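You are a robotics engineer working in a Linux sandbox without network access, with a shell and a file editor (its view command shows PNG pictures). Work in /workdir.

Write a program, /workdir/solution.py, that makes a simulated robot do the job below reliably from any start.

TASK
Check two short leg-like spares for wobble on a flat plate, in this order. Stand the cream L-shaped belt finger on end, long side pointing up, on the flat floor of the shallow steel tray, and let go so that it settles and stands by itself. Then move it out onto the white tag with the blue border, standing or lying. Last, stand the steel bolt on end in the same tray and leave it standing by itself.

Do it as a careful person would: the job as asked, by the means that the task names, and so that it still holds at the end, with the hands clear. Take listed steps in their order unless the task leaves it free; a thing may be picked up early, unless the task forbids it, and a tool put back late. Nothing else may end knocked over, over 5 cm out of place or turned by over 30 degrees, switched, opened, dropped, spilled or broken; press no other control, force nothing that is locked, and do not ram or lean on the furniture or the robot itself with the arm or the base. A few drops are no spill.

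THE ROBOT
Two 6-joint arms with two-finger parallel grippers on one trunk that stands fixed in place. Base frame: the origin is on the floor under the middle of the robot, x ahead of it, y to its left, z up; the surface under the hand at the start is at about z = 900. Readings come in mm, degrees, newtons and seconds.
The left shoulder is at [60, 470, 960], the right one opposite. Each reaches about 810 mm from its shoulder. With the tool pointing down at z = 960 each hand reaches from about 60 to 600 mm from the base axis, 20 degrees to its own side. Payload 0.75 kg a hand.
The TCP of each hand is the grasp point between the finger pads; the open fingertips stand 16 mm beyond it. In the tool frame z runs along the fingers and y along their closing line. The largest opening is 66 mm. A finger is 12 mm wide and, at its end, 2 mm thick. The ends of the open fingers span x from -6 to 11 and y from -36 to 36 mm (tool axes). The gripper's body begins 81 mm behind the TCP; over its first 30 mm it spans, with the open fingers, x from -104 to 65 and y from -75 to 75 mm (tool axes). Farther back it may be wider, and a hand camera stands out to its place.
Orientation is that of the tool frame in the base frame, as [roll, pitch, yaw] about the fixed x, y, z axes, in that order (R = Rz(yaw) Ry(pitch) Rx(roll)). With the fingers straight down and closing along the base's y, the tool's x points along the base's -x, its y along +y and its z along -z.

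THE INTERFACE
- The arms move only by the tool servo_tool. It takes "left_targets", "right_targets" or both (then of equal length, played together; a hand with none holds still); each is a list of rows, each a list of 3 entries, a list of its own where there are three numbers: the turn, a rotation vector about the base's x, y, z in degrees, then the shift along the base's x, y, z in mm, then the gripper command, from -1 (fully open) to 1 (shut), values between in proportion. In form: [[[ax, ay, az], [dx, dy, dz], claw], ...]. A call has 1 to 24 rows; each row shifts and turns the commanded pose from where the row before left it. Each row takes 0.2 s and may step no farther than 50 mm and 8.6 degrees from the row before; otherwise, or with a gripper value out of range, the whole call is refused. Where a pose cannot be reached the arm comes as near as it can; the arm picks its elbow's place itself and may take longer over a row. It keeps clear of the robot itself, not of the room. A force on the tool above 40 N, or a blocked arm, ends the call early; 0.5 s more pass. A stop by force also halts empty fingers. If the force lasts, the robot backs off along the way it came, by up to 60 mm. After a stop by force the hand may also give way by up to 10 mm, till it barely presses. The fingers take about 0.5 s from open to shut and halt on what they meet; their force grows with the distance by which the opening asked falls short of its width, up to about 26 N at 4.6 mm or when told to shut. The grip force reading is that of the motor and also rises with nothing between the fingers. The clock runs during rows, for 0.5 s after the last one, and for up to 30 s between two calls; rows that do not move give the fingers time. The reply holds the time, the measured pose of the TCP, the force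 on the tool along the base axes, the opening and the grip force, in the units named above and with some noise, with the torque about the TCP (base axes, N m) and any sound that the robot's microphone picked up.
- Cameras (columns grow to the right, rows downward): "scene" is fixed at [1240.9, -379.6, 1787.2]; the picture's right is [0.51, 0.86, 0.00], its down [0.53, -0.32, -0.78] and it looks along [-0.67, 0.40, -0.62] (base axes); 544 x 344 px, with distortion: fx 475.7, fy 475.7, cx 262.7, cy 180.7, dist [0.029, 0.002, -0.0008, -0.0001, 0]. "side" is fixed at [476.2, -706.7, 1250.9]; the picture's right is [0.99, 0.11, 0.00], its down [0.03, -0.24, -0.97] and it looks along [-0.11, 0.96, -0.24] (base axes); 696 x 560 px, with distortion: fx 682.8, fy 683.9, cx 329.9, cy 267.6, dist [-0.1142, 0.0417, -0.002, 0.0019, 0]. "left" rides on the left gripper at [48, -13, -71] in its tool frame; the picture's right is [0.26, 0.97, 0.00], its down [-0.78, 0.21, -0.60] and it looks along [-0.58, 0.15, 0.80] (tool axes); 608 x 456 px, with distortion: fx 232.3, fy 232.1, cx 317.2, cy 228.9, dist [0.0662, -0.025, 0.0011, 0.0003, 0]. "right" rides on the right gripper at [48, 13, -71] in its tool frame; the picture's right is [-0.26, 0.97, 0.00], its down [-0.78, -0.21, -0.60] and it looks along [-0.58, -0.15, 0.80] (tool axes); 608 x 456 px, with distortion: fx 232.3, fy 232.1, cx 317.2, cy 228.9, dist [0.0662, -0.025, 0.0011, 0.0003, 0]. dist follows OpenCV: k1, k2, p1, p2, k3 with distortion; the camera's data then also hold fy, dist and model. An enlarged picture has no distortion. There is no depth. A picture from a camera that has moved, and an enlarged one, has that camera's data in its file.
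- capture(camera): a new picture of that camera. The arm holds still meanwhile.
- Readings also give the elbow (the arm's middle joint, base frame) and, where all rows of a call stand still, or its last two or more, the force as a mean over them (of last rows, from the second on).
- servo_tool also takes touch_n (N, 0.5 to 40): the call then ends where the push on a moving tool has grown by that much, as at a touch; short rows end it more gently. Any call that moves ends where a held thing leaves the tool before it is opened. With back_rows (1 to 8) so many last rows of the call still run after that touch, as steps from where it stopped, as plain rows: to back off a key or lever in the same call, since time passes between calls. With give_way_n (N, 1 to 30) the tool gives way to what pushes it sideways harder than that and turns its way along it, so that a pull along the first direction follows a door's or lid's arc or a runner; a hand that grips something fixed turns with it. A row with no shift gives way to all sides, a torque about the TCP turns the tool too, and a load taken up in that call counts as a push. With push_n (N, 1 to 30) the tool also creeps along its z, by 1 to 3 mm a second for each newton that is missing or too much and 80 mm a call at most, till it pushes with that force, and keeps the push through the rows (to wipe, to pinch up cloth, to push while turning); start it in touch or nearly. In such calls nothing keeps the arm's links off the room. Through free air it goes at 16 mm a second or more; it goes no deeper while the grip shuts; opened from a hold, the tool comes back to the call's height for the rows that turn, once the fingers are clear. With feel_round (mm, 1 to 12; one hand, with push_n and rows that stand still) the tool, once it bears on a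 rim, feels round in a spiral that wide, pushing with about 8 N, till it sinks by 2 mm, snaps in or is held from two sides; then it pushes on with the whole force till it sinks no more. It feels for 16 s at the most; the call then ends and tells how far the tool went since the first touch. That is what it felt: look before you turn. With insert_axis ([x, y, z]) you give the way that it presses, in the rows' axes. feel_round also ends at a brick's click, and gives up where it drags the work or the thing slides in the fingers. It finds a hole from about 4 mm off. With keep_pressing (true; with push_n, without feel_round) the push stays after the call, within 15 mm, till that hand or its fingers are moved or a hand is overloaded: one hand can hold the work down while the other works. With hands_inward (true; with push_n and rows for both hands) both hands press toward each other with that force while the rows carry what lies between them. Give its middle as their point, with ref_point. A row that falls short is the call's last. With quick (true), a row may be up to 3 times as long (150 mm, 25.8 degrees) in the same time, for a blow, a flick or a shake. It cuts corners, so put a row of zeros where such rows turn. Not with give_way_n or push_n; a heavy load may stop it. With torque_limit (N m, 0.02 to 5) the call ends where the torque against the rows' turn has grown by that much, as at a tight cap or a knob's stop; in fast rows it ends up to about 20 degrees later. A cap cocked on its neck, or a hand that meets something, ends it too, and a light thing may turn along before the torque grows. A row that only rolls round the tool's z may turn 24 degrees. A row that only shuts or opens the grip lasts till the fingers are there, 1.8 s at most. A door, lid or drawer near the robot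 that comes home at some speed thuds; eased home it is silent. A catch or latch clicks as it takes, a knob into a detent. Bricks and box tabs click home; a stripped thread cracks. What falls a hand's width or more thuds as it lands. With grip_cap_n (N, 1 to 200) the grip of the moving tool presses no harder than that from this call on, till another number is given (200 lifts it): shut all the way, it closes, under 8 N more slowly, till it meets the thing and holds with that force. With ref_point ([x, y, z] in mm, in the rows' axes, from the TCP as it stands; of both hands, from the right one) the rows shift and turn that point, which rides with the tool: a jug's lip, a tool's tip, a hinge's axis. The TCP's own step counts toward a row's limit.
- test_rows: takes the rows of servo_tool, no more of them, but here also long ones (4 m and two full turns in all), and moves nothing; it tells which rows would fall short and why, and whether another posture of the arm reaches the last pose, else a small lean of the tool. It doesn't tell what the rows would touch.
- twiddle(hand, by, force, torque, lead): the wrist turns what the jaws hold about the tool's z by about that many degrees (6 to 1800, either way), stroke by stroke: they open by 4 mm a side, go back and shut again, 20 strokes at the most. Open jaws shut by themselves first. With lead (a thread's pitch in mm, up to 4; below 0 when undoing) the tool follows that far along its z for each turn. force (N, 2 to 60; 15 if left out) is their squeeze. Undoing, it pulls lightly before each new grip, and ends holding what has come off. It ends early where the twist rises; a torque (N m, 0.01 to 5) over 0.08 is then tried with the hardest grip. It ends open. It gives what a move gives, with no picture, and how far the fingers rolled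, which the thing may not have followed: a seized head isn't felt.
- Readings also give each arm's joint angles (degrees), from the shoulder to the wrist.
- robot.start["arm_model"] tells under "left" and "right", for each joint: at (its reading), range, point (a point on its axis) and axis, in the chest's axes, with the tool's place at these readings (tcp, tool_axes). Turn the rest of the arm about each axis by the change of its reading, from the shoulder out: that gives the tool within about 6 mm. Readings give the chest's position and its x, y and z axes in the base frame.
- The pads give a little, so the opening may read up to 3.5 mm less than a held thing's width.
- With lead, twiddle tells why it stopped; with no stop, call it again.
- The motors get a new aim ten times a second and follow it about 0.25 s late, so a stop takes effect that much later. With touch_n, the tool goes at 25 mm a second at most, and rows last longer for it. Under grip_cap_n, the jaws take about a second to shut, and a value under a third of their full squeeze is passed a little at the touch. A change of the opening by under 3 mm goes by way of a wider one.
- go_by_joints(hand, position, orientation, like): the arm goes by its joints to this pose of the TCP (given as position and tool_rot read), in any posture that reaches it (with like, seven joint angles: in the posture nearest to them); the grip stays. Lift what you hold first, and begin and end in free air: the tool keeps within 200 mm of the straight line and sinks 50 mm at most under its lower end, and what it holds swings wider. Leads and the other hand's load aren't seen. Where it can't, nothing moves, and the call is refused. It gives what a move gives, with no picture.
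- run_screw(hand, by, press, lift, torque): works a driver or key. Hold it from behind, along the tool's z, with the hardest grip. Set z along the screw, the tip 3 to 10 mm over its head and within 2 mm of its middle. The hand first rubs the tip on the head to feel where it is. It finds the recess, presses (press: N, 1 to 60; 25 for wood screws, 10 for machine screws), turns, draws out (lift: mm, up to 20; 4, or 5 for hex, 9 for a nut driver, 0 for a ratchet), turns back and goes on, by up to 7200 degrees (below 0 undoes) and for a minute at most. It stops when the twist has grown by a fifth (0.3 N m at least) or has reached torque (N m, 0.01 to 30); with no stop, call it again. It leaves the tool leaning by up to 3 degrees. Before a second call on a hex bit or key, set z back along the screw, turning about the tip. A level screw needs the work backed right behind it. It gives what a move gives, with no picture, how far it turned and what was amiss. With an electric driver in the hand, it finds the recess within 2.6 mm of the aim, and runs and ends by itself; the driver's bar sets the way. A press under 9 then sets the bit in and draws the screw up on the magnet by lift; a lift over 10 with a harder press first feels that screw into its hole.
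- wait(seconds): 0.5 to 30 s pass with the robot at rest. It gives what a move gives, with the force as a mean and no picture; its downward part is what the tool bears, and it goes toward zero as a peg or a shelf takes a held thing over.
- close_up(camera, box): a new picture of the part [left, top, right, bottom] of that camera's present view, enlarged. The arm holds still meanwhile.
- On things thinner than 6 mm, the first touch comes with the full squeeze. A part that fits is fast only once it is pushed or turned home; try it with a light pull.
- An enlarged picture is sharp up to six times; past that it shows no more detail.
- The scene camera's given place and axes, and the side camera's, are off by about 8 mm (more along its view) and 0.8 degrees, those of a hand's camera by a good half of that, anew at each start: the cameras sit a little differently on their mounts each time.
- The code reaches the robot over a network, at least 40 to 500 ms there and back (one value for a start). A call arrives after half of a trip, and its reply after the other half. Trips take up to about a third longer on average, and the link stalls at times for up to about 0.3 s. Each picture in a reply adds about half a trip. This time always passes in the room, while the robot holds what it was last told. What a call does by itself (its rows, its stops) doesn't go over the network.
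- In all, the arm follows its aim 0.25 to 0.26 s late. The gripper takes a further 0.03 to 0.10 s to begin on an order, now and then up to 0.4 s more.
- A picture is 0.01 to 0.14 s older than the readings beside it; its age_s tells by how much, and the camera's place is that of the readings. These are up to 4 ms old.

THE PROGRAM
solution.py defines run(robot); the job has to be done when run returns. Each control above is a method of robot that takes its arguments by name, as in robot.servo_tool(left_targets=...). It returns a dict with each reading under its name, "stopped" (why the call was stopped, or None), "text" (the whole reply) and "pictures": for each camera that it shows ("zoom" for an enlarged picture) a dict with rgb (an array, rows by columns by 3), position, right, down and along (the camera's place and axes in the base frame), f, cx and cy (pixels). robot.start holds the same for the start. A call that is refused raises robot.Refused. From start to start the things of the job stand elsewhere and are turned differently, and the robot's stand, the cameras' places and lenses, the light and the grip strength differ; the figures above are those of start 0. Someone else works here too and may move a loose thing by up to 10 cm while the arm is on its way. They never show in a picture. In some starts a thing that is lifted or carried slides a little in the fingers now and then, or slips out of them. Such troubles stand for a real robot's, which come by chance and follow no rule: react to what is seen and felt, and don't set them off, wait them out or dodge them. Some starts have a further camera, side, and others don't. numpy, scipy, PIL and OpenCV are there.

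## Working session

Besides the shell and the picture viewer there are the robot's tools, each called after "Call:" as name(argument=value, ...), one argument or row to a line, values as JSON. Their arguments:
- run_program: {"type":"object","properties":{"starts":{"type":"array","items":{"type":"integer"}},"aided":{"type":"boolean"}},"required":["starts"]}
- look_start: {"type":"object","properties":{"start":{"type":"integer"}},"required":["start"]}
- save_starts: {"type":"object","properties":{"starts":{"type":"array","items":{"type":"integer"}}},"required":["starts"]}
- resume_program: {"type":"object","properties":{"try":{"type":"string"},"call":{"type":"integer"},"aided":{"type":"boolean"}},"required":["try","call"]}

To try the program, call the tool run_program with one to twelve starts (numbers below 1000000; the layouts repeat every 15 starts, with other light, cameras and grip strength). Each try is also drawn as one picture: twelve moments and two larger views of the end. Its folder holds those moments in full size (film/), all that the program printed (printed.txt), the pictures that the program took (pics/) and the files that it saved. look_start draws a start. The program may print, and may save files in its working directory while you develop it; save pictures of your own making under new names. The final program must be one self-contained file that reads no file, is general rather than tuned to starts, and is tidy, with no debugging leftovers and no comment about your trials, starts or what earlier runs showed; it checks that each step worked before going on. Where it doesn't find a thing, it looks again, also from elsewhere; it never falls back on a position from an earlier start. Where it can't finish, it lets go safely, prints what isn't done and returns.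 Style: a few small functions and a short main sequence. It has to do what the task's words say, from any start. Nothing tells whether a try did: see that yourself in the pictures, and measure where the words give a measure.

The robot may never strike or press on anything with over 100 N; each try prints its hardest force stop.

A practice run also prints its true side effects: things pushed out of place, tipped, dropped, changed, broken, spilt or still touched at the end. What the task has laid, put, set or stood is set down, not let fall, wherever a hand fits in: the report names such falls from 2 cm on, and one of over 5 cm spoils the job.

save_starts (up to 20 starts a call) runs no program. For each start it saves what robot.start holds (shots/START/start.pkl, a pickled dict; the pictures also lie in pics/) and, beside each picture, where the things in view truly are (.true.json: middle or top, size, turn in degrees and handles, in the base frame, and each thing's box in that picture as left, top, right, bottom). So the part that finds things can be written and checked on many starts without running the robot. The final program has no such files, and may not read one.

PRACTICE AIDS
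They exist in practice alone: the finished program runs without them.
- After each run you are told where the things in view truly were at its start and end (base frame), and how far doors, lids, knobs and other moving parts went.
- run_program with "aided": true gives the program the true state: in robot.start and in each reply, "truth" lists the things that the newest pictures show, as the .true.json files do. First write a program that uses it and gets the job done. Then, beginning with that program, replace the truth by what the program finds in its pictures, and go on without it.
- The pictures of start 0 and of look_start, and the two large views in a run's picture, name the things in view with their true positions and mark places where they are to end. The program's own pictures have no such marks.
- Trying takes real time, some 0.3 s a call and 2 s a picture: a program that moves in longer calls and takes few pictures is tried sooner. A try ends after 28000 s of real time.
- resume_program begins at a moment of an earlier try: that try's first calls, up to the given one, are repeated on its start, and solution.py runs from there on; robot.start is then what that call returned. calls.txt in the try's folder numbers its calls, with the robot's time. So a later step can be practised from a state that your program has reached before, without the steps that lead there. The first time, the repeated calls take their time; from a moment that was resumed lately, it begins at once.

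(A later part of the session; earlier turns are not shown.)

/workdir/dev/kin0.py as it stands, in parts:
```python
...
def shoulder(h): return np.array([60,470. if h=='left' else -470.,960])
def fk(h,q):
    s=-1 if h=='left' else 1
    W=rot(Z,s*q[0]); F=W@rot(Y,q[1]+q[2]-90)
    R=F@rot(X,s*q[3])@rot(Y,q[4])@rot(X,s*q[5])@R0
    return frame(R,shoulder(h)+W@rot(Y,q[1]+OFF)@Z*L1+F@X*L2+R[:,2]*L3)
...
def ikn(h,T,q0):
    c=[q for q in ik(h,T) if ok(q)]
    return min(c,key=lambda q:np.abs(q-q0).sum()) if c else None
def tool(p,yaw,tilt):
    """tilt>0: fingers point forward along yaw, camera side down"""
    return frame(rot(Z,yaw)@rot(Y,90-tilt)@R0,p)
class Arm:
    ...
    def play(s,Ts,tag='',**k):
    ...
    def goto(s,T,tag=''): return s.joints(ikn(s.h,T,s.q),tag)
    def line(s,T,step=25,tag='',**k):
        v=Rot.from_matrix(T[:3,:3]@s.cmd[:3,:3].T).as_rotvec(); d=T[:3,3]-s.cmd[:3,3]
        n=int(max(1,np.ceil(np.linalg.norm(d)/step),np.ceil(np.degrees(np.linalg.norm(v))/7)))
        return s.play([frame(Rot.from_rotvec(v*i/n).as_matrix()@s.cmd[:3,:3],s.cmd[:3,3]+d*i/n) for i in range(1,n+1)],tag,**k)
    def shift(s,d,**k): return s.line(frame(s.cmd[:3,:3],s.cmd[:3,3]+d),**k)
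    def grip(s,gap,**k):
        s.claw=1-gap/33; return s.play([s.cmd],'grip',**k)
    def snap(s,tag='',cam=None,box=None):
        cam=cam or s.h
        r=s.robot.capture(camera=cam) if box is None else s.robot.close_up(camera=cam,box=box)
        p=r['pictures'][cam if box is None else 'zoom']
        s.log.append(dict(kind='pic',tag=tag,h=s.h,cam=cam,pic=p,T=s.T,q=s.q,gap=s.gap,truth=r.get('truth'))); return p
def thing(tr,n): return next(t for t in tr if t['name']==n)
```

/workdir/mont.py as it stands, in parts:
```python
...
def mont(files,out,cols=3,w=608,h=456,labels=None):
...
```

Call:
run_program(
  starts=[0,2],
  aided=true,
)

```text
start 0: the program ran to its end; ended at 61 s after 42 calls; force stops 0; side effects: none; picture: runs/004_start0/film.png
truly, at the start (base frame, mm): spare belt finger middle [412.0, -31.0, 915.0], turned 0.0 degrees; weighing tray inside top [440.0, 100.0, 901.0], turned 0.0 degrees; batch tag middle [674.0, 196.0, 901.0], turned 49.0 degrees; bolt middle [420.0, 250.0, 909.0], turned 0.0 degrees; marker pen middle [380.0, -230.0, 909.0], turned 0.0 degrees; weighing tray middle [440.0, 100.0, 909.0], turned 0.0 degrees; plate group middle [625.0, 330.0, 983.0], turned 0.0 degrees; gauge jaw middle [610.0, -194.0, 952.0], slid to 0.0 (shut 27.0, open 0.0); plate group middle [625.0, 405.0, 983.0], turned 0.0 degrees; plate group middle [625.0, 480.0, 983.0], turned 0.0 degrees; setting block middle [570.0, -355.0, 950.0], turned 0.0 degrees
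truly, at the end (base frame, mm): spare belt finger middle [412.0, -31.0, 915.0], turned 0.0 degrees; weighing tray inside top [440.0, 100.0, 901.0], turned 0.0 degrees; batch tag middle [674.0, 196.0, 901.0], turned 49.0 degrees; bolt middle [420.0, 250.0, 909.0], turned 0.0 degrees; marker pen middle [380.0, -230.0, 909.0], turned 0.0 degrees; setting block middle [570.0, -355.0, 950.0], turned 0.0 degrees; bench scale tare button middle [552.0, -601.0, 956.0], slid to -0.0 (shut 0.0, open 2.0); plate group middle [625.0, 405.0, 983.0], turned 0.0 degrees; plate group middle [625.0, 330.0, 983.0], turned 0.0 degrees; plate group middle [625.0, 480.0, 983.0], turned 0.0 degrees; weighing tray middle [440.0, 100.0, 909.0], turned 0.0 degrees; torn plate group middle [625.0, 555.0, 983.0], turned 0.0 degrees
truly, parts that move: gauge jaw slides from 27 (shut) to 0 (open) mm: 0 at the start, 0 to 0 on the way, 0 at the end; tester power switch turns from 0 (shut) to 60 (open) degrees: 0 at the start, 0 to 0 on the way, 0 at the end; bench scale tare button slides from 0 (shut) to 2 (open) mm: -0 at the start, -0 to -0 on the way, -0 at the end
left [44.2 16.  72.6 -0.  91.4 -0. ] [-0.7 -0.5  1.1  0.6 -0.4 -0.5] [ 0.4  4.8 -1.6]
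left [ 44.2  -9.5 113.7  -0.   45.8   0. ] [-0.3  1.   0.2  1.   0.1 -1.1] [-0.6  0.3 -7.9]
left [ 69.1  -9.  119.5 -47.1  47.5  75.9] [ 0.  -0.1  0.6 -0.3 -0.6  0.2] [-1.6  0.6 -1.8]
left [  19.4   -9.   119.5 -132.9  -47.5  104.1] [-0.1  0.6  0.3  0.6 -0.6 -0.5] [-2.6 -0.5 -5.2]
left [ 63.4  -7.2  99.7 -22.3  66.7  49.3] [-0.1 -0.9  1.  -0.  -0.2 -0.3] [-1.9  4.8  0.3]
left [  52.    24.8   66.4  -21.6   75.8 -119.3] [ 0.   1.1 -1.4  0.5  2.2 -0.6] [-2.5  1.7 -3.2]
left [ 50.5  23.2  66.8 -14.9  91.6 -83.9] [-0.3  2.6 -1.1  0.8  1.3 -1. ] [  0.5  -1.7 -16.2]
left [44.2 -5.6 94.7 -0.  90.9  0. ] [-0.3  1.4 -0.4  0.5  0.1 -0.7] [ 2.2 -2.3 -5.3]
no right 0 0
right [56.3 19.5 76.4 -0.  54.1  0. ] [-1.   0.   0.   2.1  0.6 -1.9] [ 1.8 -4.2 -0.8]
right [ 72.6  17.3  85.9 -39.4  47.3  61. ] [-0.5  1.1  0.3  1.3 -0.8 -1.6] [  0.9  -0.  -13.7]
right [ 40.   17.3  85.9  39.4  47.3 -61. ] [-0.5  1.3 -0.6  0.3  2.4  0.1] [ -2.4  -2.4 -10.9]
right [ 69.3  23.2  59.2 -18.7  74.   39.4] [-0.2 -0.9  1.   0.9 -0.6 -0.4] [-2.1 -2.   1.8]
no right 130 -25
no right 90 -15
right [ 56.3  28.   48.    0.  104.    0. ] [-0.3 -0.3 -0.1  1.3  0.6 -0.1] [-3.3 -1.3  3.8]

start 2: the program ran to its end; ended at 55 s after 42 calls; force stops 0; side effects: none; picture: runs/004_start2/film.png
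truly, at the start (base frame, mm): spare belt finger middle [412.0, -231.0, 915.0], turned 0.0 degrees; weighing tray inside top [440.0, -100.0, 901.0], turned 0.0 degrees; batch tag middle [652.0, -144.0, 901.0], turned 42.0 degrees; bolt middle [420.0, 50.0, 909.0], turned 0.0 degrees; marker pen middle [380.0, -430.0, 909.0], turned 0.0 degrees; weighing tray middle [440.0, -100.0, 909.0], turned 0.0 degrees; gauge jaw middle [610.0, -394.0, 952.0], slid to 0.0 (shut 27.0, open 0.0); setting block middle [570.0, -555.0, 950.0], turned 0.0 degrees; plate group middle [625.0, 130.0, 983.0], turned 0.0 degrees; plate group middle [625.0, 205.0, 983.0], turned 0.0 degrees; plate group middle [625.0, 280.0, 983.0], turned 0.0 degrees; test button middle [720.0, -500.0, 950.0], slid to -0.0 (shut 0.0, open 4.0)
truly, at the end (base frame, mm): spare belt finger middle [412.0, -231.0, 915.0], turned 0.0 degrees; weighing tray inside top [440.0, -100.0, 901.0], turned 0.0 degrees; batch tag middle [652.0, -144.0, 901.0], turned 42.0 degrees; bolt middle [420.0, 50.0, 909.0], turned 0.0 degrees; marker pen middle [380.0, -430.0, 909.0], turned 0.0 degrees; setting block middle [570.0, -555.0, 950.0], turned 0.0 degrees; gauge jaw middle [610.0, -394.0, 952.0], slid to 0.0 (shut 27.0, open 0.0); torn plate group middle [625.0, 355.0, 983.0], turned 0.0 degrees; weighing tray middle [440.0, -100.0, 909.0], turned 0.0 degrees; plate group middle [625.0, 280.0, 983.0], turned 0.0 degrees; rubber stamp middle [542.0, 630.0, 939.0], turned 90.0 degrees
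truly, parts that move: gauge jaw slides from 27 (shut) to 0 (open) mm: 0 at the start, 0 to 0 on the way, 0 at the end; test button slides from 0 (shut) to 4 (open) mm: -0 at the start, -0 to -0 on the way, -0 at the end; top bench drawer slides from 0 (shut) to 380 (open) mm: 0 at the start, 0 to 0 on the way, 0 at the end
no left 0 0
left [56.3 19.5 76.4 -0.  54.1  0. ] [-0.4  1.8 -0.7  1.7  1.  -1.3] [ -0.5  -1.2 -14.3]
left [ 72.6  17.3  85.9 -39.4  47.3  61. ] [-0.3  1.1 -0.1  1.6 -0.2 -2.1] [ -0.2  -0.6 -11.8]
left [ 40.   17.3  85.9  39.4  47.3 -61. ] [-0.6  1.7 -0.7  0.8  2.5 -0.5] [ -1.3   2.3 -13.4]
left [ 69.3  23.2  59.2 -18.7  74.   39.4] [-0.2 -0.9  0.5  1.2 -0.1 -0.8] [-2.6  2.   3.8]
no left -130 -25
no left -90 -15
left [ 56.3  28.   48.    0.  104.    0. ] [-0.3  0.6 -2.   1.2  1.5 -0.1] [-1.4 -0.3  6.2]
right [44.2 16.  72.6 -0.  91.4 -0. ] [-0.2 -0.5  0.4  0.4  0.4  0. ] [-2.6 -2.6  2.5]
right [ 44.2  -9.5 113.7  -0.   45.8   0. ] [-0.   1.2 -0.5  0.7  0.8 -0.5] [-1.1  1.9 -6.3]
right [ 69.1  -9.  119.5 -47.1  47.5  75.9] [ 0.2  0.7  0.2 -0.1 -0.   0.3] [-1.7  0.8 -5.4]
right [  19.4   -9.   119.5 -132.9  -47.5  104.1] [-0.6  0.1  0.3  0.9 -1.1 -0.9] [-2.7 -1.5 -1.7]
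right [ 63.4  -7.2  99.7 -22.3  66.7  49.3] [ 0.1 -0.4  0.7 -0.3 -0.4  0.3] [-0.8 -2.  -0.8]
right [  52.    24.8   66.4  -21.6   75.8 -119.3] [ 0.   1.3 -2.2  0.8  2.5 -0.8] [-1.8  0.4 -0.4]
right [ 50.5  23.2  66.8 -14.9  91.6 -83.9] [-0.2  2.9 -2.1  0.5  1.6 -0.8] [  2.2   3.2 -12.8]
right [44.2 -5.6 94.7 -0.  90.9  0. ] [-0.2  1.7 -0.7  0.4  0.2 -0.5] [ 3.1  3.  -5.7]
```

```bash
cd /workdir; ls runs/004_start0; cat > dev/view1.py <<'E'
import sys,pickle,numpy as np,cv2
sys.path.insert(0,'/workdir'); from mont import mont
log=pickle.load(open(sys.argv[1]+'/log.pkl','rb'))
ims=[];lab=[]
for e in log:
    if e['kind']!='pic': continue
    p=e['pic']; im=p['rgb'][:,:,::-1].copy()
    tr=[t for t in (e['truth'] or []) if t['name']=='weighing tray']
    if tr:
        c=np.array(tr[0]['centre']); P=np.array([[sx*50,sy*75,9] for sx,sy in[(-1,-1),(1,-1),(1,1),(-1,1)]])+c
        R=np.array([p['right'],p['down'],p['along']]); K=np.array([[p['f'],0,p['cx']],[0,p.get('fy',p['f']),p['cy']],[0,0,1]])
        uv=cv2.projectPoints((P-p['position'])@R.T,np.zeros(3),np.zeros(3),K,p.get('dist'))[0]
        cv2.polylines(im,[uv.reshape(-1,2).round().astype(np.int32)],True,(0,0,255),1)
    ims.append(im);lab.append(e['tag'])
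mont(ims,'m.png',cols=4,w=456,h=342,labels=lab)
E
python3 dev/view1.py runs/004_start0
```

```text
calls.txt
film
film.png
log.pkl
pics
printed.txt
solution.py
```

View /workdir/m.png

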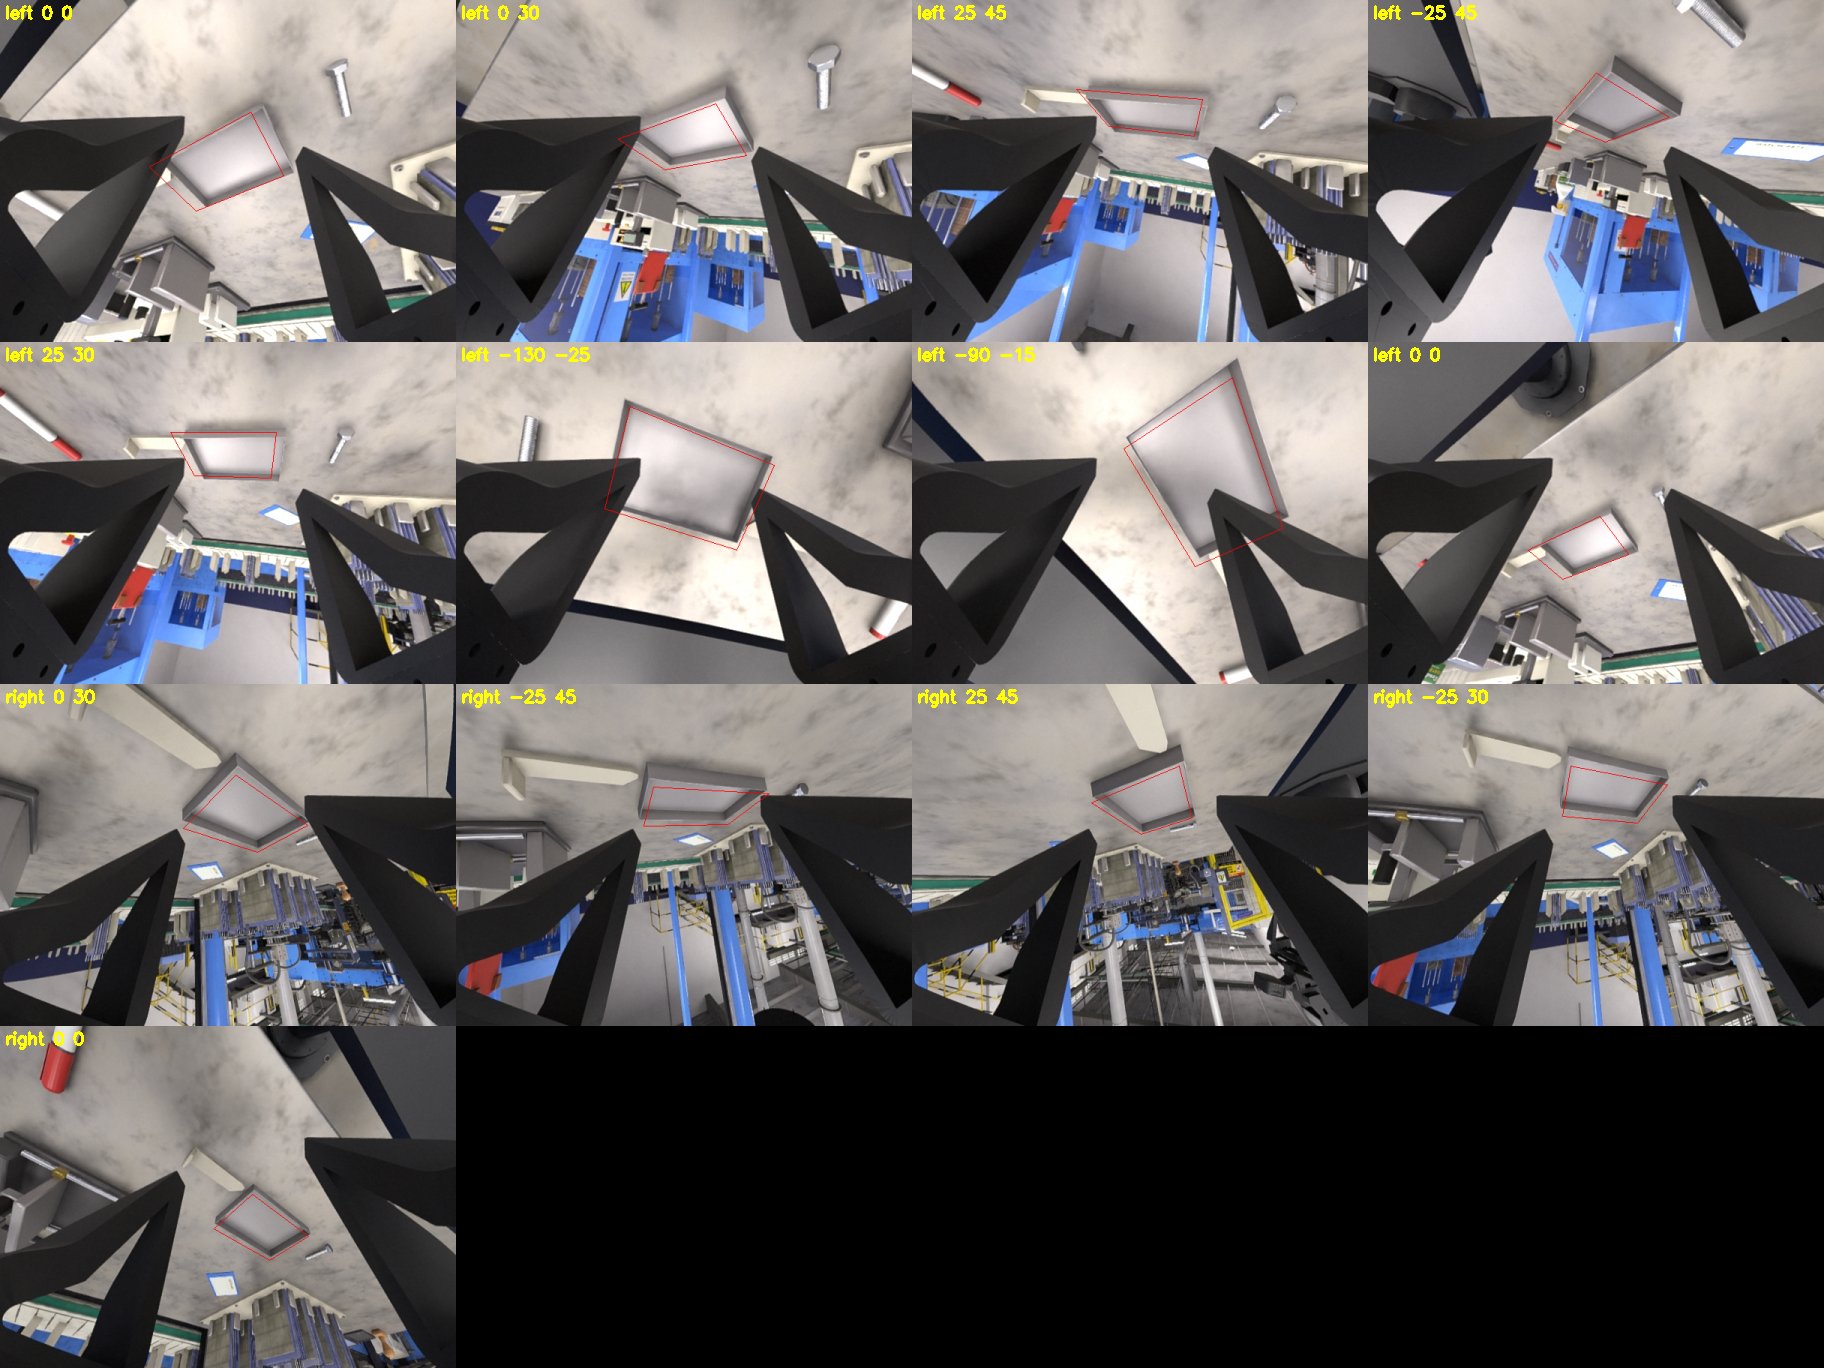

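```bash
cd /workdir; cat >> dev/kin0.py <<'E'
def zoom_on(a,cam,P,mm,tag):
    p=a.robot.start['pictures'][cam]; R=np.array([p['right'],p['down'],p['along']]); c=R@(np.array(P,float)-p['position'])
    K=np.array([[p['f'],0,p['cx']],[0,p['fy'],p['cy']],[0,0,1]]); import cv2
    u,v=cv2.projectPoints(c[None],np.zeros(3),np.zeros(3),K,p['dist'])[0].ravel(); r=mm*p['f']/c[2]/2
    H,W=p['rgb'].shape[:2]
    return a.snap(tag,cam,[int(max(0,u-r*W/H)),int(max(0,v-r)),int(min(W,u+r*W/H)),int(min(H,v+r))])
def brief(a,tag,name=None):
    t=[x for x in a.r.get('truth',[]) if x['name']==name]
    print(tag,np.round(a.T[:3,3],1),'cmd',np.round(a.cmd[:3,3],1),'F',a.F,'gap',a.gap,a.r[a.h+'_gripper_force'],a.r['stopped'],[(x['centre'],x['tilt'],x['yaw'],x['foot_top_z']) for x in t])
E
cat > dev/exp3.py <<'E'
def run(robot):
    log=[]
    try: work(robot,log)
    finally: pickle.dump(log,open('log.pkl','wb'))
def work(robot,log):
    N='spare belt finger'
    tr=robot.start['truth']; c=np.array(thing(tr,'weighing tray')['centre']); f=np.array(thing(tr,N)['centre'])
    h='left' if f[1]>-100 else 'right'; sg=1 if h=='left' else -1
    o=Arm(robot,'right' if h=='left' else 'left',log); o.goto(tool([250,-400*sg,1150],20*sg,0))
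    a=Arm(robot,h,log)
    g=np.array([f[0],f[1]+26,917])
    a.goto(tool(g+[0,0,110],90,-30)); a.snap('hover110'); print(a.q)
    a.claw=1-50/33
    a.line(tool(g+[0,0,35],90,-30)); a.snap('hover35'); brief(a,'hover',N)
    a.line(tool(g+[0,0,25],90,-30),step=2); brief(a,'down',N)
    a.line(tool(g+[0,0,-20],90,-30),step=2,touch_n=5); brief(a,'touch',N); print(a.r['text'][:300])
    a.snap('touch'); zoom_on(a,'side',g,120,'side touch')
    a.cmd=a.T.copy()
    a.grip(0); brief(a,'grip',N); a.snap('grip'); zoom_on(a,'side',g,120,'side grip')
    a.shift([0,0,40],step=10); brief(a,'lift',N); a.snap('lift'); zoom_on(a,'side',g+[0,0,40],120,'side lift')
    a.shift([0,0,70]); 
    d=c-shoulder(h); az=np.degrees(np.arctan2(d[1],d[0]))
    P=np.array([c[0],c[1],900+75+40]); a.goto(tool(P+[0,0,30],az+30*sg,60)); a.line(tool(P,az+30*sg,60)); print(a.q)
    a.snap('above');zoom_on(a,'side',P-[0,0,40],180,'side above');zoom_on(a,'scene',P-[0,0,40],200,'scene above'); a.play([a.cmd]); brief(a,'above',N)
    a.shift([0,0,-12],step=2); brief(a,'down',N)
    a.shift([0,0,-45],step=2,touch_n=4); brief(a,'touch',N); a.snap('touch2');zoom_on(a,'side',P-[0,0,70],180,'side touch2')
    a.cmd=a.T.copy()
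    for gp in (26,32,40,50,60): a.grip(gp); brief(a,'open',N)
    a.shift(-a.T[:3,2]*60,step=10); a.snap('back'); a.play([a.cmd]); brief(a,'back',N)
E
cat dev/kin0.py dev/exp3.py > solution.py
```

```text
(no output)
```

Call:
run_program(
  starts=[0],
  aided=true,
)

```text
start 0: the program ran to its end; ended at 42 s after 34 calls; force stops 0; side effects: none; picture: runs/005_start0/film.png
truly, at the start (base frame, mm): spare belt finger middle [412.0, -31.0, 915.0], turned 0.0 degrees; weighing tray inside top [440.0, 100.0, 901.0], turned 0.0 degrees; batch tag middle [674.0, 196.0, 901.0], turned 49.0 degrees; bolt middle [420.0, 250.0, 909.0], turned 0.0 degrees; marker pen middle [380.0, -230.0, 909.0], turned 0.0 degrees; weighing tray middle [440.0, 100.0, 909.0], turned 0.0 degrees; plate group middle [625.0, 330.0, 983.0], turned 0.0 degrees; gauge jaw middle [610.0, -194.0, 952.0], slid to 0.0 (shut 27.0, open 0.0); plate group middle [625.0, 405.0, 983.0], turned 0.0 degrees; plate group middle [625.0, 480.0, 983.0], turned 0.0 degrees; setting block middle [570.0, -355.0, 950.0], turned 0.0 degrees
truly, at the end (base frame, mm): spare belt finger middle [412.0, -31.0, 915.0], turned 0.0 degrees; weighing tray inside top [440.0, 100.0, 901.0], turned 0.0 degrees; batch tag middle [674.0, 196.0, 901.0], turned 49.0 degrees; bolt middle [420.0, 250.0, 909.0], turned 0.0 degrees; weighing tray middle [440.0, 100.0, 909.0], turned 0.0 degrees; plate group middle [625.0, 330.0, 983.0], turned 0.0 degrees; marker pen middle [380.0, -230.0, 909.0], turned 0.0 degrees; plate group middle [625.0, 405.0, 983.0], turned 0.0 degrees; gauge jaw middle [610.0, -194.0, 952.0], slid to 0.0 (shut 27.0, open 0.0); setting block middle [570.0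, -355.0, 950.0], turned 0.0 degrees; bench scale tare button middle [552.0, -601.0, 956.0], slid to -0.0 (shut 0.0, open 2.0); plate group middle [625.0, 480.0, 983.0], turned 0.0 degrees
truly, parts that move: gauge jaw slides from 27 (shut) to 0 (open) mm: 0 at the start, 0 to 0 on the way, 0 at the end; test button slides from 0 (shut) to 4 (open) mm: -0 at the start, -0 to -0 on the way, -0 at the end; bench scale tare button slides from 0 (shut) to 2 (open) mm: -0 at the start, -0 to -0 on the way, -0 at the end
0 0.2 None [([412.0, -31.0, 915.0], 0, 0.0, [900.0, 930.0])]
down [410.   -3.2 941.3] cmd [412.  -5. 942.] F [ 4.8 -6.6  5.7] gap 50.0 0.0 None [([412.0, -31.0, 915.0], 0, 0.0, [900.0, 930.0])]
STOP  stopped in row 3 (left hand): the force on the tool changed by as much as was asked; the commanded pose now lies on the row's line, as far along as the tool got
touch [408.5  -2.1 939.7] cmd [412.  -5. 897.] F [-10.   11.3  -4.4] gap 50.0 0.1 stopped in row 3 (left hand): the force on the tool changed by as much as was asked; the commanded pose now lies on the row's line, as far along as the tool got [([412.0, -31.0, 915.0], 0, 0.0, [900.0, 930.0])]
time: 12.0
left_position: [408.5, -2.1, 939.7]
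left_tool_rot: [179.7, -28.3, -89.9]
left_contact_force: [-10.0, 11.3, -4.4]
left_moment: [-0.27, -0.16, 0.07]
left_finger_gap: 50.0
left_gripper_force: 0.1
left_joint angles: [47.2, 34.7, 0.0, 66.2, 22.2, 59.6, 129.1]
left_elbow: [208.9, 309.2, 1173.0]
grip [408.2  -1.4 941.1] cmd [408.5  -2.1 939.7] F [-7.4  7.6 -2.1] gap 0.0 14.4 None [([412.0, -31.0, 915.0], 0, 0.0, [900.0, 930.0])]
lift [409.8  -2.9 972.6] cmd [408.5  -2.1 979.7] F [-8.2  8.4 -7.4] gap 0.0 14.0 None [([412.0, -31.0, 915.0], 0, 0.0, [900.0, 930.0])]
[ 56.4  11.  100.7 -66.   38.4  85.6]
above [ 442.6   98.6 1026.3] cmd [ 440.  100. 1015.] F [ 2.4 -3.9  5.2] gap 0.0 14.4 None [([412.0, -31.0, 915.0], 0, 0.0, [900.0, 930.0])]
down [ 441.7   98.8 1017.6] cmd [ 440.  100. 1003.] F [-0.6 -3.1  6.8] gap 0.0 14.5 None [([412.0, -31.0, 915.0], 0, 0.0, [900.0, 930.0])]
touch [442.2  97.4 972.8] cmd [440. 100. 958.] F [ 0.3 -2.7  6.1] gap 0.0 14.1 None [([412.0, -31.0, 915.0], 0, 0.0, [900.0, 930.0])]
open [442.1  97.7 972.3] cmd [442.2  97.4 972.8] F [-0.9  1.6  0.8] gap 26.0 0.0 None [([412.0, -31.0, 915.0], 0, 0.0, [900.0, 930.0])]
open [442.   98.  971.9] cmd [442.2  97.4 972.8] F [-1.6  4.3 -0.9] gap 32.0 0.0 None [([412.0, -31.0, 915.0], 0, 0.0, [900.0, 930.0])]
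open [441.7  98.2 971.4] cmd [442.2  97.4 972.8] F [ 0.2 -0.7 -1.4] gap 40.0 0.0 None [([412.0, -31.0, 915.0], 0, 0.0, [900.0, 930.0])]
open [441.9  98.  971.9] cmd [442.2  97.4 972.8] F [-0.2  1.5  0.2] gap 50.0 0.0 None [([412.0, -31.0, 915.0], 0, 0.0, [900.0, 930.0])]
open [441.9  98.4 971.7] cmd [442.2  97.4 972.8] F [-0.6  2.5 -0.4] gap 60.0 0.2 None [([412.0, -31.0, 915.0], 0, 0.0, [900.0, 930.0])]
back [395.5 109.8 987.3] cmd [ 392.8  110.5 1004.1] F [  8.9 -14.7  -4.8] gap 60.0 0.0 None [([412.0, -31.0, 915.0], 0, 0.0, [900.0, 930.0])]
```

```bash
cd /workdir; d=$(ls -d runs/* | tail -1); cat $d/printed.txt | cut -c1-400; python3 dev/view1.py $d
```

```text
[ 47.   33.   53.1  19.8  73.5 134.7]
hover [411.4  -4.4 953. ] cmd [412.  -5. 952.] F [ 3.8 -5.3  6.5] gap 50.0 0.2 None [([412.0, -31.0, 915.0], 0, 0.0, [900.0, 930.0])]
down [410.   -3.2 941.3] cmd [412.  -5. 942.] F [ 4.8 -6.6  5.7] gap 50.0 0.0 None [([412.0, -31.0, 915.0], 0, 0.0, [900.0, 930.0])]
STOP  stopped in row 3 (left hand): the force on the tool changed by as much as was asked; the commanded pose now lies on the row's line, as far along as the tool got
touch [408.5  -2.1 939.7] cmd [412.  -5. 897.] F [-10.   11.3  -4.4] gap 50.0 0.1 stopped in row 3 (left hand): the force on the tool changed by as much as was asked; the commanded pose now lies on the row's line, as far along as the tool got [([412.0, -31.0, 915.0], 0, 0.0, [900.0, 930.0])]
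time: 12.0
left_position: [408.5, -2.1, 939.7]
left_tool_rot: [179.7, -28.3, -89.9]
left_contact_force: [-10.0, 11.3, -4.4]
left_moment: [-0.27, -0.16, 0.07]
left_finger_gap: 50.0
left_gripper_force: 0.1
left_joint angles: [47.2, 34.7, 0.0, 66.2, 22.2, 59.6, 129.1]
left_elbow: [208.9, 309.2, 1173.0]
grip [408.2  -1.4 941.1] cmd [408.5  -2.1 939.7] F [-7.4  7.6 -2.1] gap 0.0 14.4 None [([412.0, -31.0, 915.0], 0, 0.0, [900.0, 930.0])]
lift [409.8  -2.9 972.6] cmd [408.5  -2.1 979.7] F [-8.2  8.4 -7.4] gap 0.0 14.0 None [([412.0, -31.0, 915.0], 0, 0.0, [900.0, 930.0])]
[ 56.4  11.  100.7 -66.   38.4  85.6]
above [ 442.6   98.6 1026.3] cmd [ 440.  100. 1015.] F [ 2.4 -3.9  5.2] gap 0.0 14.4 None [([412.0, -31.0, 915.0], 0, 0.0, [900.0, 930.0])]
down [ 441.7   98.8 1017.6] cmd [ 440.  100. 1003.] F [-0.6 -3.1  6.8] gap 0.0 14.5 None [([412.0, -31.0, 915.0], 0, 0.0, [900.0, 930.0])]
touch [442.2  97.4 972.8] cmd [440. 100. 958.] F [ 0.3 -2.7  6.1] gap 0.0 14.1 None [([412.0, -31.0, 915.0], 0, 0.0, [900.0, 930.0])]
open [442.1  97.7 972.3] cmd [442.2  97.4 972.8] F [-0.9  1.6  0.8] gap 26.0 0.0 None [([412.0, -31.0, 915.0], 0, 0.0, [900.0, 930.0])]
open [442.   98.  971.9] cmd [442.2  97.4 972.8] F [-1.6  4.3 -0.9] gap 32.0 0.0 None [([412.0, -31.0, 915.0], 0, 0.0, [900.0, 930.0])]
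open [441.7  98.2 971.4] cmd [442.2  97.4 972.8] F [ 0.2 -0.7 -1.4] gap 40.0 0.0 None [([412.0, -31.0, 915.0], 0, 0.0, [900.0, 930.0])]
open [441.9  98.  971.9] cmd [442.2  97.4 972.8] F [-0.2  1.5  0.2] gap 50.0 0.0 None [([412.0, -31.0, 915.0], 0, 0.0, [900.0, 930.0])]
open [441.9  98.4 971.7] cmd [442.2  97.4 972.8] F [-0.6  2.5 -0.4] gap 60.0 0.2 None [([412.0, -31.0, 915.0], 0, 0.0, [900.0, 930.0])]
back [395.5 109.8 987.3] cmd [ 392.8  110.5 1004.1] F [  8.9 -14.7  -4.8] gap 60.0 0.0 None [([412.0, -31.0, 915.0], 0, 0.0, [900.0, 930.0])]
```

View /workdir/m.png

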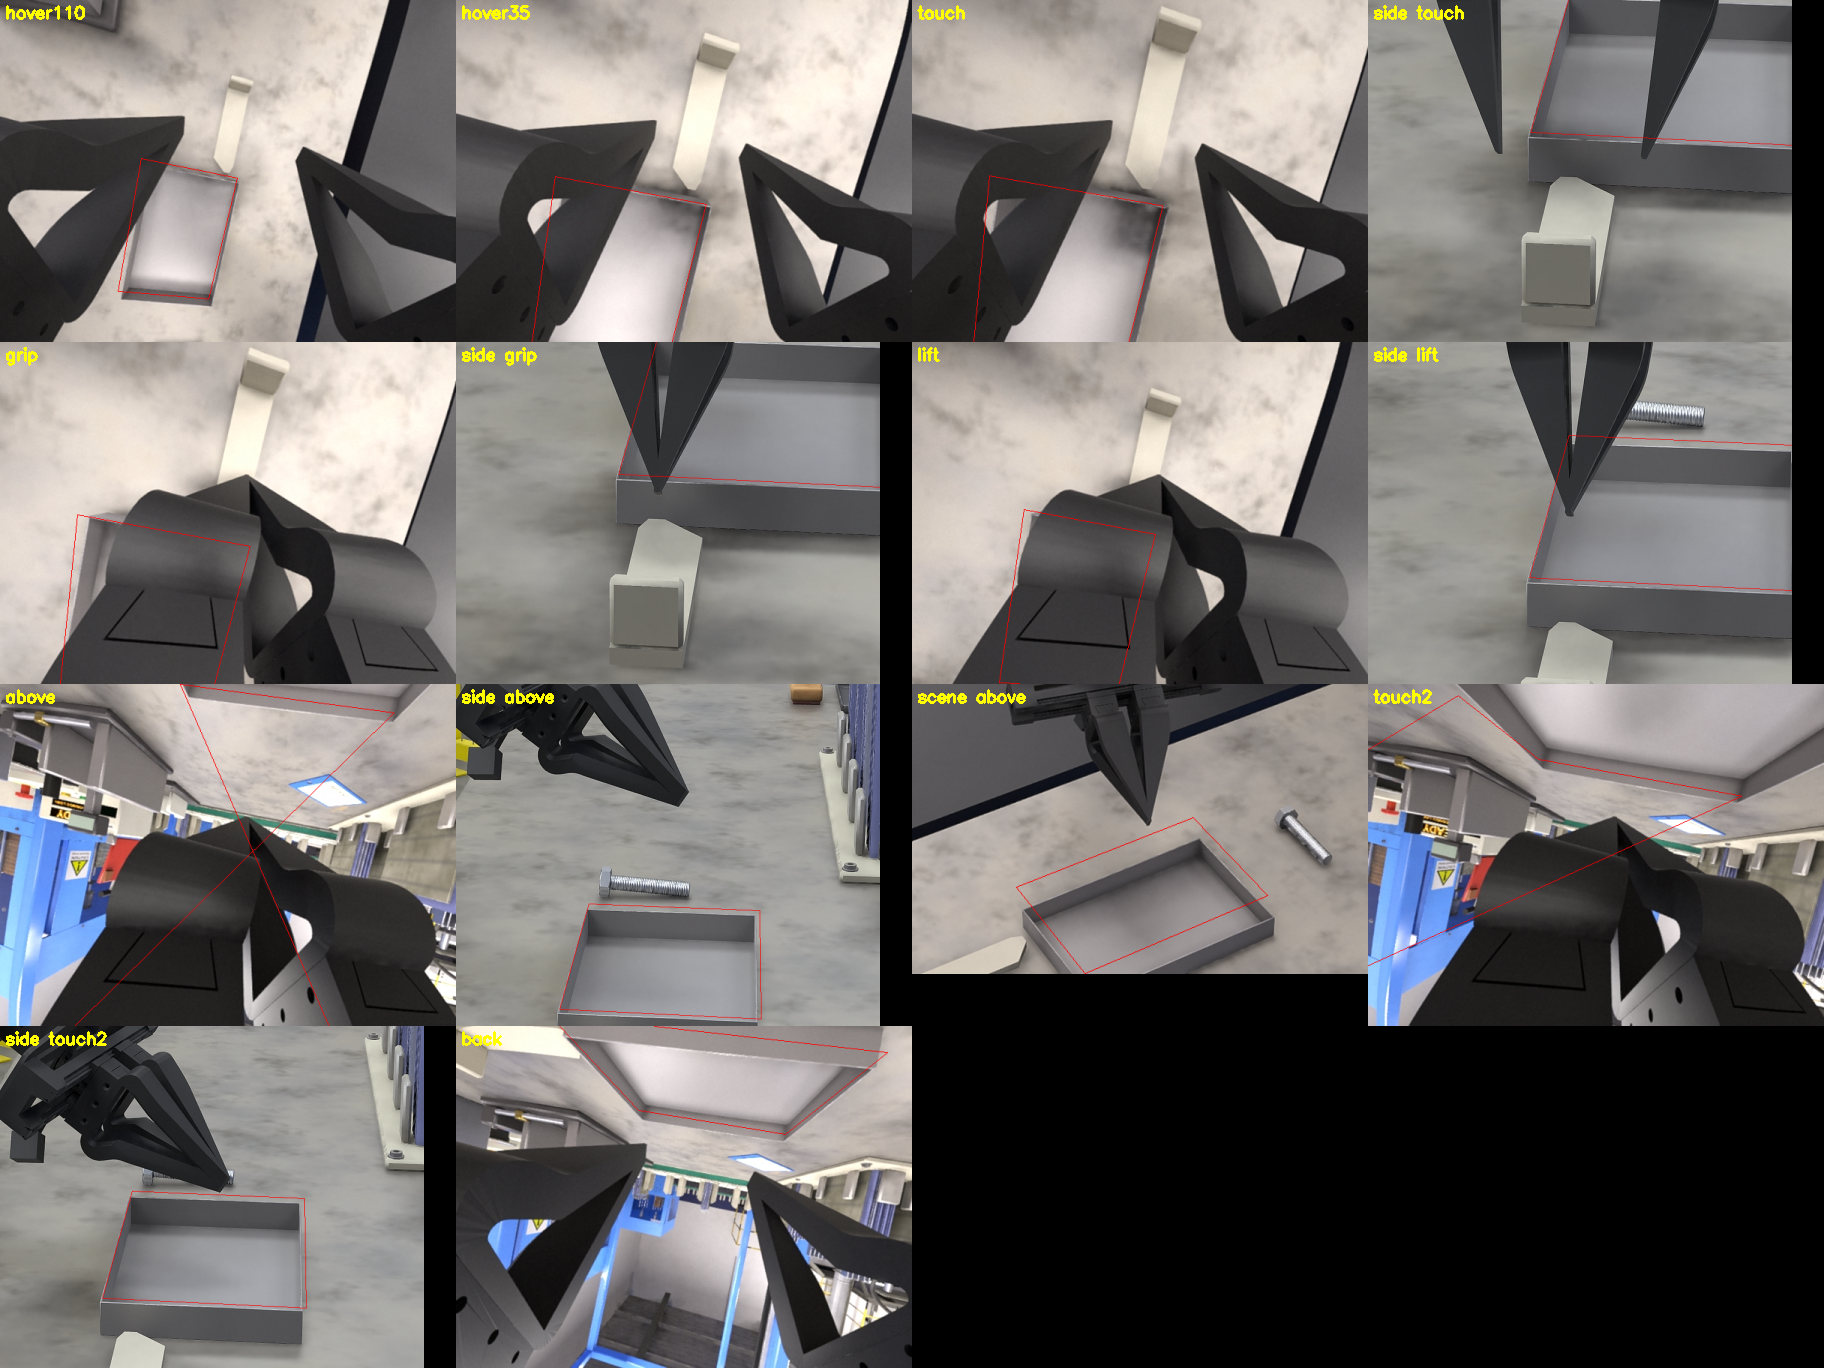

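```bash
cd /workdir; cat > dev/an1.py <<'E'
import sys; sys.path.insert(0,'/workdir/dev')
from kin0 import *
np.set_printoptions(precision=2,suppress=True,linewidth=200,floatmode='fixed',sign=' ')
def jac(h,q):
    T=fk(h,q); J=np.zeros((6,6))
    for i in range(6):
        d=q.copy(); d[i]+=0.01; T2=fk(h,d)
        J[:3,i]=(T2[:3,3]-T[:3,3])/1000/np.radians(.01); J[3:,i]=Rot.from_matrix(T2[:3,:3]@T[:3,:3].T).as_rotvec()/np.radians(.01)
    return J
if __name__=='__main__':
  for d in sys.argv[1:]:
    log=pickle.load(open(d+'/log.pkl','rb')); last={}
    for e in log:
        if e['kind']!='move': continue
        qc=ikn(e['h'],e['cmd'],e['q']); tau=jac(e['h'],e['q']).T@np.r_[e['F'],e['M']]
        dq=e['q']-last.get(e['h'],e['q']); last[e['h']]=e['q']
        print(e['h'][0],'%-6s'%e['tag'],'moved',' '.join('%6.1f'%v for v in dq),' cmd-q',' '.join('%5.1f'%v for v in qc-e['q']),' tau',' '.join('%5.2f'%v for v in -tau),'S' if e['stopped'] else '')
E
python3 dev/an1.py runs/005_start0; python3 dev/an1.py runs/004_start2 | head -30
```

```text
r        moved    0.0    0.0    0.0    0.0    0.0    0.0  cmd-q   0.6  -1.1   1.9  -0.9  -0.9   0.4  tau  0.01  0.25  3.34  0.04  2.10 -0.07 
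l        moved    0.0    0.0    0.0    0.0    0.0    0.0  cmd-q  -0.2   0.4  -0.8   1.2  -0.8  -0.3  tau -1.41 -1.85 -5.45  0.37 -4.64  0.06 
l        moved    0.2    1.5   11.0    1.9  -12.5   -4.7  cmd-q  -0.4  -0.3   1.1   1.6  -1.1  -1.3  tau -0.17  3.55  3.50 -0.51  1.26  0.03 
l        moved    0.0    0.2    1.9    0.4   -1.7   -0.9  cmd-q  -0.4  -0.1   0.4   1.6  -0.9  -1.1  tau -0.13  3.16  3.63 -0.53  1.49 -0.00 
l        moved    0.0    0.0    0.2    0.1    0.3    0.0  cmd-q  -0.4   2.5   4.6   3.5  -7.5  -4.7  tau -0.72 -2.57 -4.80  0.44 -2.77  0.02 S
l grip   moved    0.0    0.1   -0.4   -0.3    0.7    0.9  cmd-q  -0.0  -0.2   0.6   0.3  -0.7  -0.8  tau -0.78 -1.42 -3.20  0.17 -2.09 -0.06 
l        moved    0.0    0.0   -6.3   -1.1    6.6    2.4  cmd-q  -0.0  -1.5   1.3   0.1  -1.0  -0.4  tau -0.89 -3.94 -4.80  0.41 -2.42  0.00 
l        moved   -0.1    0.3  -15.0   -1.4   13.0    5.1  cmd-q   0.1  -0.8   1.2  -0.1  -0.7  -0.4  tau -1.35 -3.80 -6.32  0.39 -4.75  0.05 
l        moved    9.2  -24.0   52.7  -79.5  -39.0  -58.9  cmd-q   0.8  -1.8   3.2  -6.4  -1.0   6.7  tau -2.17 -1.02  4.27  0.64  2.64 -0.15 
l        moved    0.1   -0.1    3.5   -5.9   -2.5    7.0  cmd-q   0.7   0.5   2.9  -6.7  -0.3   7.6  tau -0.64  2.42  3.15  0.67  0.55 -0.05 
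l        moved    0.0    0.1    0.1   -0.1   -0.1    0.1  cmd-q   0.7   0.4   2.8  -6.6  -0.2   7.5  tau -0.33  2.30  2.99  0.64  0.45 -0.07 
l        moved    0.0    0.3    1.5   -2.7   -1.1    3.2  cmd-q   0.7   1.0   2.4  -6.5   0.3   7.6  tau -1.10  3.25  3.08  0.61  0.33 -0.05 
l        moved    0.0    4.1    3.7  -10.5   -2.3   12.9  cmd-q   0.7   1.3   2.1  -6.2   1.3   7.5  tau -0.61  3.04  2.85  0.60 -0.05 -0.05 
l grip   moved    0.0    0.0    0.0    0.0    0.0    0.2  cmd-q   0.1  -0.1   0.2  -0.2   0.1   0.0  tau  0.24  0.44 -0.17 -0.11 -0.16 -0.06 
l grip   moved    0.1    0.0    0.0    0.3    0.3   -0.4  cmd-q  -0.0  -0.1   0.2  -0.5  -0.2   0.4  tau  0.74 -0.35 -1.45 -0.25 -0.32  0.06 
l grip   moved    0.0    0.0    0.0    0.3    0.0   -0.2  cmd-q  -0.0  -0.1   0.2  -0.8  -0.2   0.6  tau -0.11 -0.74 -0.36 -0.06  0.04  0.03 
l grip   moved    0.0    0.0    0.0   -0.3    0.0    0.4  cmd-q  -0.0  -0.1   0.2  -0.5  -0.2   0.2  tau  0.47  0.10 -0.30 -0.12 -0.19 -0.04 
l grip   moved    0.0    0.0    0.0    0.2    0.1   -0.4  cmd-q  -0.0  -0.1   0.2  -0.7  -0.3   0.6  tau  0.41 -0.09 -0.69 -0.08 -0.07  0.05 
l        moved    5.1   -6.7    5.8    4.2    4.9   -2.0  cmd-q   0.3  -2.4   0.4   0.2   0.1  -0.3  tau -1.56 -2.37  3.03  0.77  2.44  0.03 
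l        moved    0.1    0.0    0.1    0.1    0.0    0.0  cmd-q   0.2  -2.4   0.3   0.1   0.1  -0.3  tau -2.05 -2.62  2.81  0.71  2.63  0.06 
r        moved    0.0    0.0    0.0    0.0    0.0    0.0  cmd-q   0.4  -1.2   1.0  -0.4   0.1   0.2  tau -0.26  0.03  4.23 -0.21  2.82 -0.03 
l pose   moved    0.0    0.0    0.0    0.0    0.0    0.0  cmd-q   0.4  -1.8   0.7  -1.7  -1.2   1.1  tau  0.14  0.66  5.82  0.07  3.97  0.03 
l still  moved    0.0    0.0    0.0    0.0   -0.2   -0.2  cmd-q   0.4  -1.8   0.7  -1.7  -1.0   1.3  tau -0.18  0.29  5.36 -0.09  3.74 -0.01 
l pose   moved   16.3   -2.9   10.0  -39.1   -8.0   60.0  cmd-q   0.4  -1.1   0.2  -2.0   0.2   2.3  tau -1.55 -0.75  4.55  0.41  3.17 -0.09 
l still  moved    0.1    0.0    0.1   -0.4    0.0    0.2  cmd-q   0.3  -1.1   0.1  -1.6   0.2   2.1  tau -1.42 -1.20  4.17  0.39  3.03 -0.04 
l pose   moved  -32.8    0.7   -0.5   77.4    2.6 -119.9  cmd-q   0.5  -1.8   0.6  -0.2  -2.4   0.0  tau -0.02 -2.66 -1.94  0.54 -0.12  0.02 
l still  moved   -0.1   -0.1   -0.1    0.6    0.1   -0.5  cmd-q   0.6  -1.7   0.7  -0.8  -2.5   0.5  tau -0.54 -2.45 -1.61  0.43 -0.06  0.08 
l pose   moved   29.6    3.3  -25.4  -57.5   24.0   99.9  cmd-q   0.3   0.9  -0.6  -1.4   0.2   1.0  tau  1.10 -2.50 -6.28 -0.51 -4.41 -0.03 
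l still  moved    0.1    0.0   -0.1   -0.2    0.1    0.2  cmd-q   0.2   0.9  -0.5  -1.2   0.1   0.8  tau  1.80 -1.55 -5.11 -0.13 -3.82 -0.02 
l pose   moved  -13.0    6.2  -13.5   18.5   31.4  -38.6  cmd-q   0.2  -0.5   1.8  -1.0  -1.3   0.0  tau -0.18 -3.07 -6.58  0.05 -4.90 -0.04 
l still  moved   -0.1    0.1   -0.2    0.2    0.2   -0.1  cmd-q   0.3  -0.6   2.0  -1.2  -1.5   0.1  tau -0.66 -3.08 -6.45 -0.09 -4.73 -0.09 
l        moved  -36.8  -54.0   49.7    0.0    4.5   -0.5  cmd-q   1.0  -1.5   2.6  -1.2  -1.5   0.8  tau -0.22  0.25  3.75 -0.21  2.24 -0.03 
r pose   moved   24.2   41.2  -24.3    0.0  -16.1    0.0  cmd-q   0.2   0.5  -0.4  -0.4  -0.9  -0.0  tau  0.26 -2.04 -6.30  0.17 -4.29 -0.02 
r still  moved    0.0    0.0    0.0    0.0   -0.5    0.0  cmd-q   0.2   0.5  -0.4  -0.4  -0.4  -0.0  tau  0.19 -0.56 -3.52  0.15 -2.84  0.07 
r pose   moved    0.2  -23.6   39.6    0.3  -44.6   -0.5  cmd-q   0.0  -1.4   1.1  -0.7  -1.4   0.5  tau -0.36  0.05  4.77 -0.07  2.75  0.03 
r still  moved    0.0   -0.2    0.6    0.0   -0.6    0.0  cmd-q   0.0  -1.2   0.5  -0.7  -0.8   0.5  tau -0.89 -0.14  4.90 -0.25  2.74  0.06 
r pose   moved   25.0    0.1    6.3  -47.5    0.9   76.2  cmd-q  -0.1  -0.8   0.0  -0.3   0.0   0.2  tau -1.30 -0.06  4.66  0.82  2.87 -0.04 
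r still  moved    0.1   -0.1    0.2   -0.4    0.0    0.5  cmd-q  -0.2  -0.7  -0.2   0.1   0.0  -0.3  tau -1.32 -0.16  4.47  0.77  2.65 -0.04 
r pose   moved  -50.3   -0.6    0.1  -84.7  -95.8   27.0  cmd-q   0.4  -0.1  -0.3  -1.0   0.8   0.9  tau  0.15 -0.22  0.36 -0.17 -0.63 -0.06 
r still  moved   -0.2    0.0    0.0   -0.1   -0.3    0.0  cmd-q   0.6  -0.1  -0.3  -0.9   1.1   0.9  tau -0.53 -0.55 -0.45 -0.18 -0.22 -0.12 
r pose   moved   44.6    1.3  -19.4  109.1  114.6  -53.6  cmd-q   0.0   0.4  -0.7   0.6   0.7  -0.3  tau  1.13 -1.91 -5.96 -0.56 -2.96  0.01 
r still  moved    0.1    0.0    0.0    0.3    0.3    0.0  cmd-q  -0.1   0.4  -0.7   0.3   0.4  -0.3  tau  1.08 -0.96 -4.44 -0.26 -2.25  0.05 
r pose   moved  -11.5   33.6  -36.0    1.8   12.0 -169.5  cmd-q  -0.0  -1.2   2.0  -0.8  -2.5   0.6  tau  1.76 -2.56 -6.97 -0.54 -4.67 -0.01 
r still  moved    0.0    0.1   -0.2    0.0    0.0   -0.2  cmd-q  -0.0  -1.3   2.2  -0.8  -2.5   0.8  tau  1.56 -2.43 -6.51 -0.56 -4.32 -0.01 
r pose   moved   -1.7    0.0    0.5    6.4   14.8   35.2  cmd-q   0.2  -2.9   2.1  -0.5  -1.5   1.0  tau -1.16  0.76  5.14  0.17  4.38 -0.04 
r still  moved    0.0    0.0    0.0    0.0    0.1    0.2  cmd-q   0.2  -2.9   2.1  -0.5  -1.6   0.8  tau -1.25  1.23  5.96  0.29  4.89  0.03 
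r pose   moved   -6.1  -29.9   29.1   14.5   -2.0   84.1  cmd-q   0.0  -1.8   0.9  -0.1  -0.3   0.6  tau -0.00  0.24  5.22  0.12  3.03  0.02 
r still  moved   -0.2   -0.1    0.2    0.3   -0.1    0.1  cmd-q   0.2  -1.7   0.7  -0.4  -0.2   0.5  tau -0.01  0.27  4.68  0.07  3.03 -0.01 
r        moved  -24.3  -21.7    3.0    0.1   17.7    0.1  cmd-q   0.5  -1.3   1.3  -0.5  -0.3   0.6  tau -0.13 -0.08  4.14 -0.08  2.84 -0.06 
```

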